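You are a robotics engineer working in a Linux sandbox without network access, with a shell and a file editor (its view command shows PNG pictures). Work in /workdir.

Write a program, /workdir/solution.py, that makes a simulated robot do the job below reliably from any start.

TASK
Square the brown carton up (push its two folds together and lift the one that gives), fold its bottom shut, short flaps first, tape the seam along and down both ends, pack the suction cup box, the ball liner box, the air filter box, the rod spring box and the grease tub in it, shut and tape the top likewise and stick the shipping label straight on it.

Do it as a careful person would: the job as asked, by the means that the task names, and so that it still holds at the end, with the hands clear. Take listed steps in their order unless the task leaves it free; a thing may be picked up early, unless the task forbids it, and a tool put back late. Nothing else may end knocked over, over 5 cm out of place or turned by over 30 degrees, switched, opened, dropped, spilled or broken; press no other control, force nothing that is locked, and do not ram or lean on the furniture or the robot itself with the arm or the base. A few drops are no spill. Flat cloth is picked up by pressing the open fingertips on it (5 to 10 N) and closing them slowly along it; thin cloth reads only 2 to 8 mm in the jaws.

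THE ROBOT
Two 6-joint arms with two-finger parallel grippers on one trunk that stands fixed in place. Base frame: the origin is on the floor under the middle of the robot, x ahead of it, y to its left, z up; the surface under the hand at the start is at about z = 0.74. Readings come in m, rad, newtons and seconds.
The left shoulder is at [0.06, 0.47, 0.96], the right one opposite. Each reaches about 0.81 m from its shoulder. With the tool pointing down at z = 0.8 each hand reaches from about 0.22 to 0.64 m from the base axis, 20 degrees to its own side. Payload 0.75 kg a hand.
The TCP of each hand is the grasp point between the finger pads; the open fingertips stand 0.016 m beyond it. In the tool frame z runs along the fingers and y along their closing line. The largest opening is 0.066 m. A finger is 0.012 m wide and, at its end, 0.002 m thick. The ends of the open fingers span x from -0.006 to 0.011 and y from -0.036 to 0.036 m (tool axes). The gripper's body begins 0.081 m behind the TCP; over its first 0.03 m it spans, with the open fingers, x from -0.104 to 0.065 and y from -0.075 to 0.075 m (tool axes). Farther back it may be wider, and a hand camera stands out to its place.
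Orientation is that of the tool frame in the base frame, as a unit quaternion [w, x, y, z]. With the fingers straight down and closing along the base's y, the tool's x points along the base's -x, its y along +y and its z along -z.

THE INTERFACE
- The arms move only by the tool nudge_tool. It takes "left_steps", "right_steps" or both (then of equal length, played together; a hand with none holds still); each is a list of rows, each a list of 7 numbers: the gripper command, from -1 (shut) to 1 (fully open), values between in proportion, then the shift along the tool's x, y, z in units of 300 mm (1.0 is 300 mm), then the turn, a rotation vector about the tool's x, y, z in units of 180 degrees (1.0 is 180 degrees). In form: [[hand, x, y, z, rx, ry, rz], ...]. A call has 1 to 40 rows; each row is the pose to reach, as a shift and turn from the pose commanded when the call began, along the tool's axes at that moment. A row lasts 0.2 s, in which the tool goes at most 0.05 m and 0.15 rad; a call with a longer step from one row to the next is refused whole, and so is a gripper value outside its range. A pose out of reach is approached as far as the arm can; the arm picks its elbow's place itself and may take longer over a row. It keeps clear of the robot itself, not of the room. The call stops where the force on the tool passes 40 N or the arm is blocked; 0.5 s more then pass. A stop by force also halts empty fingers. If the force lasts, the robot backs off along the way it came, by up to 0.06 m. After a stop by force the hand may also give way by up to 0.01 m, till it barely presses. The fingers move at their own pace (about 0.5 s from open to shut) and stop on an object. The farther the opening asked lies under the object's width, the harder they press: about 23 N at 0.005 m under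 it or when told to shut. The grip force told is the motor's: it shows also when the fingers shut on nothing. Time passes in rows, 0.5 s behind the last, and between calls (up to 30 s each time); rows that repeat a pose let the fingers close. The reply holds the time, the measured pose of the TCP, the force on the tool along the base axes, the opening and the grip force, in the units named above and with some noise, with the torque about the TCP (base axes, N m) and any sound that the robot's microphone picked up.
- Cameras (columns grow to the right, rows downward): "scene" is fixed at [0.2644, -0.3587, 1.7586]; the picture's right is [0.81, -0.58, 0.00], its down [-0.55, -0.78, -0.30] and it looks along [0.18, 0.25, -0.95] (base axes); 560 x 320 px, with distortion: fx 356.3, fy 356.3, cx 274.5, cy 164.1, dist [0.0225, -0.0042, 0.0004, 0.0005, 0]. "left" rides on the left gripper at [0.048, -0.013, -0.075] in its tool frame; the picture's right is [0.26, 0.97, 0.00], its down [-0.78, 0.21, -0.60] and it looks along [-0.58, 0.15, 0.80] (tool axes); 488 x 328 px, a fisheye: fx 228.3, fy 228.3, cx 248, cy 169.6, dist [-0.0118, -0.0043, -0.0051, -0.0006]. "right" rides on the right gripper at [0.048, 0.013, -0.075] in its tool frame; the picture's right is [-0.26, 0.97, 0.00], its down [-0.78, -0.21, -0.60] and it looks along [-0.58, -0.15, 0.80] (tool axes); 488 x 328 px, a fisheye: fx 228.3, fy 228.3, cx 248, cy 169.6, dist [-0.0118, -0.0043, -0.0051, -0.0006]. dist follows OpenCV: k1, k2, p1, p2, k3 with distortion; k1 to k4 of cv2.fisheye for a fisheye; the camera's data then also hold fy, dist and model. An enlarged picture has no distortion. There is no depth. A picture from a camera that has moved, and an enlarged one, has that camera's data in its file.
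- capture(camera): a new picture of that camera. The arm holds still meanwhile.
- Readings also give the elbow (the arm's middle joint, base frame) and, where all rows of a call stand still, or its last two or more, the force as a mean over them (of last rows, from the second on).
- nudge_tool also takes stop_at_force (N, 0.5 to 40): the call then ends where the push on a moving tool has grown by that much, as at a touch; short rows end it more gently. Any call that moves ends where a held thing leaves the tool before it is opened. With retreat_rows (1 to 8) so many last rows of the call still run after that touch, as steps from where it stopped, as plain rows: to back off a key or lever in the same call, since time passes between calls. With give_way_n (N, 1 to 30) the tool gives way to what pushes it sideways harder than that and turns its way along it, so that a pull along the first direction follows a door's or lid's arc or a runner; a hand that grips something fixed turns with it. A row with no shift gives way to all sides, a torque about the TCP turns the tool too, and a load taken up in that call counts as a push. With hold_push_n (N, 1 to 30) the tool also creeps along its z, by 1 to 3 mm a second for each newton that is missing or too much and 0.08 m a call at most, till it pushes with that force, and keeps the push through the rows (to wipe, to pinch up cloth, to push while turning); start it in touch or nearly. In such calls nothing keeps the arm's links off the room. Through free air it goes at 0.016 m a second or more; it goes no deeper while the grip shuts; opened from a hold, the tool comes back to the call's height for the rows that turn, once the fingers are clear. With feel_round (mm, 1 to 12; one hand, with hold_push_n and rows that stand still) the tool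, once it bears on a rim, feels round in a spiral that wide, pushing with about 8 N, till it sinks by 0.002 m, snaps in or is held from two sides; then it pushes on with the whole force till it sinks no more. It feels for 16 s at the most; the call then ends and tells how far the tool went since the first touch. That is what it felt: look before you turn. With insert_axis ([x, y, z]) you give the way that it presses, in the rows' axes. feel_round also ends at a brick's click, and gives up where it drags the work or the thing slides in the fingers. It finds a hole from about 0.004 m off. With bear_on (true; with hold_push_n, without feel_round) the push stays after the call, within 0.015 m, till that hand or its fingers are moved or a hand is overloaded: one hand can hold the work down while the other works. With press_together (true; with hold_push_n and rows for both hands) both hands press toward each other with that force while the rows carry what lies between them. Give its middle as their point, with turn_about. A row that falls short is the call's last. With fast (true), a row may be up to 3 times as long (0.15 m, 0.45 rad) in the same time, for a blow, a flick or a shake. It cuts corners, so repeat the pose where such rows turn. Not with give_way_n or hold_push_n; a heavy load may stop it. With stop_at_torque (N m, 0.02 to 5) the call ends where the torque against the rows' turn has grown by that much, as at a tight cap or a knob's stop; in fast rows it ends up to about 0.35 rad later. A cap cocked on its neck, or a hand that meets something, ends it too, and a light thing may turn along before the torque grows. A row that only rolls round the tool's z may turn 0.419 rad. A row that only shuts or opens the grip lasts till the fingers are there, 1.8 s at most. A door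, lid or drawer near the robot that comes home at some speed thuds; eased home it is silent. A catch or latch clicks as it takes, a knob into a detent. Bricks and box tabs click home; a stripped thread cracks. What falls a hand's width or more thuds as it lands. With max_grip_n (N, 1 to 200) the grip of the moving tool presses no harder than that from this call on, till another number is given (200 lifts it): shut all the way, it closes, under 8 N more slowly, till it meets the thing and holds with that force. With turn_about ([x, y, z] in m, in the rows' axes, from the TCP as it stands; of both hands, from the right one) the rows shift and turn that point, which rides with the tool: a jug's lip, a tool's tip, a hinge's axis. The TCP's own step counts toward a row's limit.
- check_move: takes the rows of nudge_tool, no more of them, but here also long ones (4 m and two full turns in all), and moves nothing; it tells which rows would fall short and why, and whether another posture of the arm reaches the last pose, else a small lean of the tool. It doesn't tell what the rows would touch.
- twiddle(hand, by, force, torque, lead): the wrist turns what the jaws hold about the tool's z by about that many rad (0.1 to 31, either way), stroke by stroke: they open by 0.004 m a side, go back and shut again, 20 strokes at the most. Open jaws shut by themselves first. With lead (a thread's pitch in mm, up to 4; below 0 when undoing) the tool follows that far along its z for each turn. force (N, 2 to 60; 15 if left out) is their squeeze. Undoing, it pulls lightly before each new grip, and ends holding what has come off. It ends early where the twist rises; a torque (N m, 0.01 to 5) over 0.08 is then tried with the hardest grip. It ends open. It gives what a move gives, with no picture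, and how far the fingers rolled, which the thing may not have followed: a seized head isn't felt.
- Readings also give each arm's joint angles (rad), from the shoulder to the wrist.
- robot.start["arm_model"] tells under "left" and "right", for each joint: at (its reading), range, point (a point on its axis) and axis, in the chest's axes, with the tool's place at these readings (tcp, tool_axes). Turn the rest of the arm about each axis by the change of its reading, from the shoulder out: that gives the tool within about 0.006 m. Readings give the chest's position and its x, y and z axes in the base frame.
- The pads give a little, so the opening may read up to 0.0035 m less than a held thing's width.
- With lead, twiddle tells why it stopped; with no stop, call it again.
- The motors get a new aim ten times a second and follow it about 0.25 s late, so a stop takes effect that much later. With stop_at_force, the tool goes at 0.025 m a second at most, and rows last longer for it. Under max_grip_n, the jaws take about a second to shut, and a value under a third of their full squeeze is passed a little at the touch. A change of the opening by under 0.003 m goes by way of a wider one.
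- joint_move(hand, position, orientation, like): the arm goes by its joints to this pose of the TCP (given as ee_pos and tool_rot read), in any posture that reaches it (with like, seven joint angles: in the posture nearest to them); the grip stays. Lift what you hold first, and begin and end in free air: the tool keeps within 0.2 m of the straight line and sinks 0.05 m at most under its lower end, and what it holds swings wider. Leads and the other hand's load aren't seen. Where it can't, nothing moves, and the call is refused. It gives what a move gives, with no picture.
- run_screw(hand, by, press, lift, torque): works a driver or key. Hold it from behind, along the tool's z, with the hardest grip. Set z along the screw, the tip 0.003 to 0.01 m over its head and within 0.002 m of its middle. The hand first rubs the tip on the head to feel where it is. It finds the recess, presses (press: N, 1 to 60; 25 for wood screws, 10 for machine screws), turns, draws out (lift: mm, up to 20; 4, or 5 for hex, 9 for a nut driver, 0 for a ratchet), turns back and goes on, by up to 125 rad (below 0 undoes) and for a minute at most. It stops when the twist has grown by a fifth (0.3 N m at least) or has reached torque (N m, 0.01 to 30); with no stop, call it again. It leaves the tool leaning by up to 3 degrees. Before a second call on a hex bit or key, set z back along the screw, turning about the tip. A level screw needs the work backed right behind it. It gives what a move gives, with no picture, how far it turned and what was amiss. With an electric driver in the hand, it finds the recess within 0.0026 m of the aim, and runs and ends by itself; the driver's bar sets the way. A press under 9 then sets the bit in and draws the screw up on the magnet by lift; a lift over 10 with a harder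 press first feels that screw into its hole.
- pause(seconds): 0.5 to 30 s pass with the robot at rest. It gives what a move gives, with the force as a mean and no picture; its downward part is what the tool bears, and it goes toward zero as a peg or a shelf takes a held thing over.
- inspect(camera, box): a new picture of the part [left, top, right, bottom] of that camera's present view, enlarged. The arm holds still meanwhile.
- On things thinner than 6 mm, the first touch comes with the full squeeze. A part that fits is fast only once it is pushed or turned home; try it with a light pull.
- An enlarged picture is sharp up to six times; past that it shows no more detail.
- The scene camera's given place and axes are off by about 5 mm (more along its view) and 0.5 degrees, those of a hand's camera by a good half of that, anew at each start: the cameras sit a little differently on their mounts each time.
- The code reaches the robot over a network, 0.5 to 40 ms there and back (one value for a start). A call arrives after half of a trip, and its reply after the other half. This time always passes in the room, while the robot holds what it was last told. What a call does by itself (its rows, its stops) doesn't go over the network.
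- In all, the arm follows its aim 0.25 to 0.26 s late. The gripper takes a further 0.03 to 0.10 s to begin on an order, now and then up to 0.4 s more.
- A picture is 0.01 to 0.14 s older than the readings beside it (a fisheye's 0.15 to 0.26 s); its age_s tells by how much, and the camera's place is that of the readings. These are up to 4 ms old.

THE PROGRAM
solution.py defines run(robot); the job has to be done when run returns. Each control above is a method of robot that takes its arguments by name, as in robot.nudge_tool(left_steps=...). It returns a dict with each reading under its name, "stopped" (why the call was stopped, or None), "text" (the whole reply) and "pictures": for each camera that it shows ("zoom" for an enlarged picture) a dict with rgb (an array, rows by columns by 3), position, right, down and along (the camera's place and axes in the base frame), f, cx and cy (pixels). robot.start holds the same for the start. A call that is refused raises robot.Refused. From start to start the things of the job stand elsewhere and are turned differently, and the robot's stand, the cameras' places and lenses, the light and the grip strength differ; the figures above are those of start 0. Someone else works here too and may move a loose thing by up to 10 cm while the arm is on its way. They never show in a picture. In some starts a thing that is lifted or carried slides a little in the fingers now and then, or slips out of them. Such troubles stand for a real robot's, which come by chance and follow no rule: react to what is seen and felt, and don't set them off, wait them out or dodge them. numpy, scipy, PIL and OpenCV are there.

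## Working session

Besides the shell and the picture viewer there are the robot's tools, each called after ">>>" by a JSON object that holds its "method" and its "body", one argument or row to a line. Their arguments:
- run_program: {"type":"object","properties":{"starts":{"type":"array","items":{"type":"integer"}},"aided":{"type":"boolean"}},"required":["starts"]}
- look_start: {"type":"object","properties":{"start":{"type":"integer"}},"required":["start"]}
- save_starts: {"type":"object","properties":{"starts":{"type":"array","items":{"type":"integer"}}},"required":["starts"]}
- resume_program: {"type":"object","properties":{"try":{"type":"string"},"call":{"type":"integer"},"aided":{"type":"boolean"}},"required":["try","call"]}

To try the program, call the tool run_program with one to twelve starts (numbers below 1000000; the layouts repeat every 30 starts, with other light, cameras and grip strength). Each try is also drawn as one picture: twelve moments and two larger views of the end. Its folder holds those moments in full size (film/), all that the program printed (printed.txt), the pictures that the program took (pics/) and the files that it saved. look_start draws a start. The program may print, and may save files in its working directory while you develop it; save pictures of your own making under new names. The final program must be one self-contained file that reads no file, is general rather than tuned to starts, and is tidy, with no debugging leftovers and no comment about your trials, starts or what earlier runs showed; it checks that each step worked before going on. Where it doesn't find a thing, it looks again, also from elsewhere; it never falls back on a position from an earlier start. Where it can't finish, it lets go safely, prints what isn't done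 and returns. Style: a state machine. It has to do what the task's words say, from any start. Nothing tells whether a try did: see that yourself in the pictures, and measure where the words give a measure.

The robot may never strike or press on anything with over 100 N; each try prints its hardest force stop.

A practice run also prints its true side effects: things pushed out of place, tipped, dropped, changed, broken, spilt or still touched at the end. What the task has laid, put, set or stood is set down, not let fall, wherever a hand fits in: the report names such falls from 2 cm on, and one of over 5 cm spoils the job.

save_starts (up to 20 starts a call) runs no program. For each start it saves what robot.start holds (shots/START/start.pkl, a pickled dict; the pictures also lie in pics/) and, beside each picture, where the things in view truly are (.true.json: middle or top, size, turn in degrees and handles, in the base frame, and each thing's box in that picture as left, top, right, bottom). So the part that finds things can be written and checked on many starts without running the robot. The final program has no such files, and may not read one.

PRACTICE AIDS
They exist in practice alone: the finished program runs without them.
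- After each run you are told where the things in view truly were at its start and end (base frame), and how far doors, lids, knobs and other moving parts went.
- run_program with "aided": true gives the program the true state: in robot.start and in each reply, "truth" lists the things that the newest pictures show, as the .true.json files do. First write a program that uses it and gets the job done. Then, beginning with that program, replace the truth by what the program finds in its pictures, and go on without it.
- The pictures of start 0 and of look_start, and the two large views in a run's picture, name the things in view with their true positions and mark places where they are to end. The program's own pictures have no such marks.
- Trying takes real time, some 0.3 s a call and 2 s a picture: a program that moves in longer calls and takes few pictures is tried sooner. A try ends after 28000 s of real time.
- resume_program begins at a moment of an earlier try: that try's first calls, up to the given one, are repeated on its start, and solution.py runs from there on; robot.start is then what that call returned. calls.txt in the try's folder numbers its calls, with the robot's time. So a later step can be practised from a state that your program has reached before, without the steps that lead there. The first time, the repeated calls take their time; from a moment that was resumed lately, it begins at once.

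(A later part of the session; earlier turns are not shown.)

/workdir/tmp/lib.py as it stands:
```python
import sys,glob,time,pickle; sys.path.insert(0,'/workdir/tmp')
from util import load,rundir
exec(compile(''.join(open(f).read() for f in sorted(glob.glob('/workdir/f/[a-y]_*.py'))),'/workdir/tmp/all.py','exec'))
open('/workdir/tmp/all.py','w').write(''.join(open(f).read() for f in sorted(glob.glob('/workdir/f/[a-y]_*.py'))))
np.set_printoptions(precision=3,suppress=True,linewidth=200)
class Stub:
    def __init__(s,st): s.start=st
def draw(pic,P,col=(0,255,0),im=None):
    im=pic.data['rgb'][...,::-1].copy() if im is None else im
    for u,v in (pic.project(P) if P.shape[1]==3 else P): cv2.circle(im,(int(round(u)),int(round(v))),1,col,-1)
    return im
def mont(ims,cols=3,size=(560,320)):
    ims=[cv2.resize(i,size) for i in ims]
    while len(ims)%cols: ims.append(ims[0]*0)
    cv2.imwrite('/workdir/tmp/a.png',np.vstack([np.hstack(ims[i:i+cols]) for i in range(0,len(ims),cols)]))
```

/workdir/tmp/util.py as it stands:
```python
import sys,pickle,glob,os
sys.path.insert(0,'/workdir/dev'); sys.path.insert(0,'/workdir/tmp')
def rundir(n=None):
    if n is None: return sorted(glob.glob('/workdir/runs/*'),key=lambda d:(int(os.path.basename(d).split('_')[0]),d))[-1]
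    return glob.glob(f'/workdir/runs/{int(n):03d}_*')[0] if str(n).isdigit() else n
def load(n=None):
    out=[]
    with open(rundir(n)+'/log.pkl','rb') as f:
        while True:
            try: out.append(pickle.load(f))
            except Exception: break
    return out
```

```bash
cd /workdir/tmp; cat > g1.py <<'EOF'
from lib import *
ims=[]
for run in ('059','040','057'):
    log=load(run); st=log[0][2]; last=None
    for n,(name,k,r) in enumerate(log):
        if 'right_grip_width' in r: last=r
        if 'right' in r.get('pictures',{}) and last and 0.015<last['right_grip_width']<0.03:
            print(run,n,name,list(r.keys()),[ (t['centre'],t['yaw'],t['tilt']) for t in r.get('truth',[]) if 'gun' in t['name']])
            ims.append(r['pictures']['right']['rgb'][...,::-1].copy()); pickle.dump((last,r),open(f'gun_{run}.pkl','wb'))
mont(ims[:3],3,(488,328))
for run in ('052','059'):
    log=load(run)
    print(run,[(n,l[7:]) for n,(name,k,r) in enumerate(log) for l in r.get('text','').split('\n') if l.startswith('heard')])
EOF
timeout 100 python3 g1.py; grep -v '^   ' ../runs/052*/out.txt | cut -c1-60 | head -40 | tr '\n' ';'
```

```text
059 8 capture ['stopped', 'text', 'taken', 'truth', 'pictures'] [([0.583, -0.208, 1.057], -26.0, 91)]
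040 14 capture ['stopped', 'text', 'taken', 'truth', 'pictures'] [([0.558, -0.231, 1.133], -62.0, 86)]
052 [(8, 'rip'), (10, 'rip'), (15, 'snap'), (23, 'rip'), (26, 'rip'), (34, 'rip'), (36, 'rip'), (38, 'rip'), (45, 'snap')]
059 [(16, 'rip'), (18, 'rip'), (20, 'rip, rip'), (27, 'rip, rip, rip, rip'), (28, 'rip, rip, rip'), (32, 'rip'), (34, 'rip'), (36, 'snap')]
#164 on r p [ 0.492 -0.181  1.051] err [ 13.4 -18.8  -2.2] [;#166 far -0.057 r p [ 0.486 -0.179  1.056] err [ 13.3 -20.4 ;#167 far -0.050 r p [ 0.483 -0.175  1.061] err [ 13.9 -20.3 ;#168 far -0.043 r p [ 0.478 -0.17   1.069] err [ 13.6 -19.4 ;#169 far -0.036 r p [ 0.476 -0.168  1.075] err [ 13.1 -18.4 ;#170 far -0.029 r p [ 0.475 -0.165  1.082] err [ 12.1 -15.7 ;#171 far -0.022 r p [ 0.474 -0.165  1.089] err [ 11.9 -15.4 ;#172 far -0.015 r p [ 0.474 -0.165  1.096] err [ 11.4 -15.3 ;#173 far -0.008 r p [ 0.474 -0.164  1.104] err [ 11.2 -15.1 ;#174 far -0.001 r p [ 0.474 -0.164  1.111] err [ 11.4 -14.6 ;#175 off r p [ 0.5   -0.188  1.113] err [-2.1 -0.6 -3.3] [ 0;#177 away r p [ 0.545 -0.225  1.227] err [-0.5 -0.6 -1.3] [ ;#183 over r p [0.143 0.113 0.983] err [ 0.3 -0.4  1.6] [1.4 ;CHECKPOINT 184;;#185 on r p [0.161 0.093 0.98 ] err [-12.8   4.8  -3.7] [1.1;#186 near 0.012 -0.012 r p [0.161 0.093 0.976] err [-12.8   ;#187 near 0.012 -0.020 r p [0.161 0.093 0.968] err [-12.7   ;#188 near 0.012 -0.028 r p [0.161 0.092 0.961] err [-12.4   ;#189 near 0.012 -0.036 r p [0.161 0.092 0.952] err [-12.4   ;#190 near 0.012 -0.044 r p [0.161 0.093 0.945] err [-12.4   ;#191 near 0.012 -0.052 r p [0.161 0.093 0.938] err [-12.2   ;#192 near 0.012 -0.060 r p [0.161 0.092 0.928] err [-12.1   ;#193 near 0.012 -0.068 r p [0.161 0.092 0.919] err [-12.3   ;#194 off r p [0.153 0.106 0.919] err [0.2 1.  1.1] [1.  0.9 ;#196 on r p [0.162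 0.087 0.98 ] err [-20.8   6.6  -3.5] [1.3;#197 near 0.024 -0.012 r p [0.162 0.086 0.976] err [-20.3   ;#198 near 0.024 -0.020 r p [0.163 0.086 0.968] err [-20.2   ;#199 near 0.024 -0.028 r p [0.163 0.086 0.961] err [-20.    ;#200 near 0.024 -0.036 r p [0.163 0.086 0.954] err [-20.1   ;#201 near 0.024 -0.044 r p [0.163 0.086 0.946] err [-19.9   ;#202 near 0.024 -0.052 r p [0.163 0.087 0.936] err [-19.8   ;#203 near 0.024 -0.060 r p [0.163 0.086 0.929] err [-19.7   ;#204 near 0.024 -0.068 r p [0.163 0.087 0.921] err [-19.6   ;#205 off r p [0.154 0.106 0.92 ] err [1.  0.3 2.1] [1.2 1.  ;#207 up r p [ 0.522 -0.206  1.217] err [-0.3 -1.5 -1.8] [ 0.;
```

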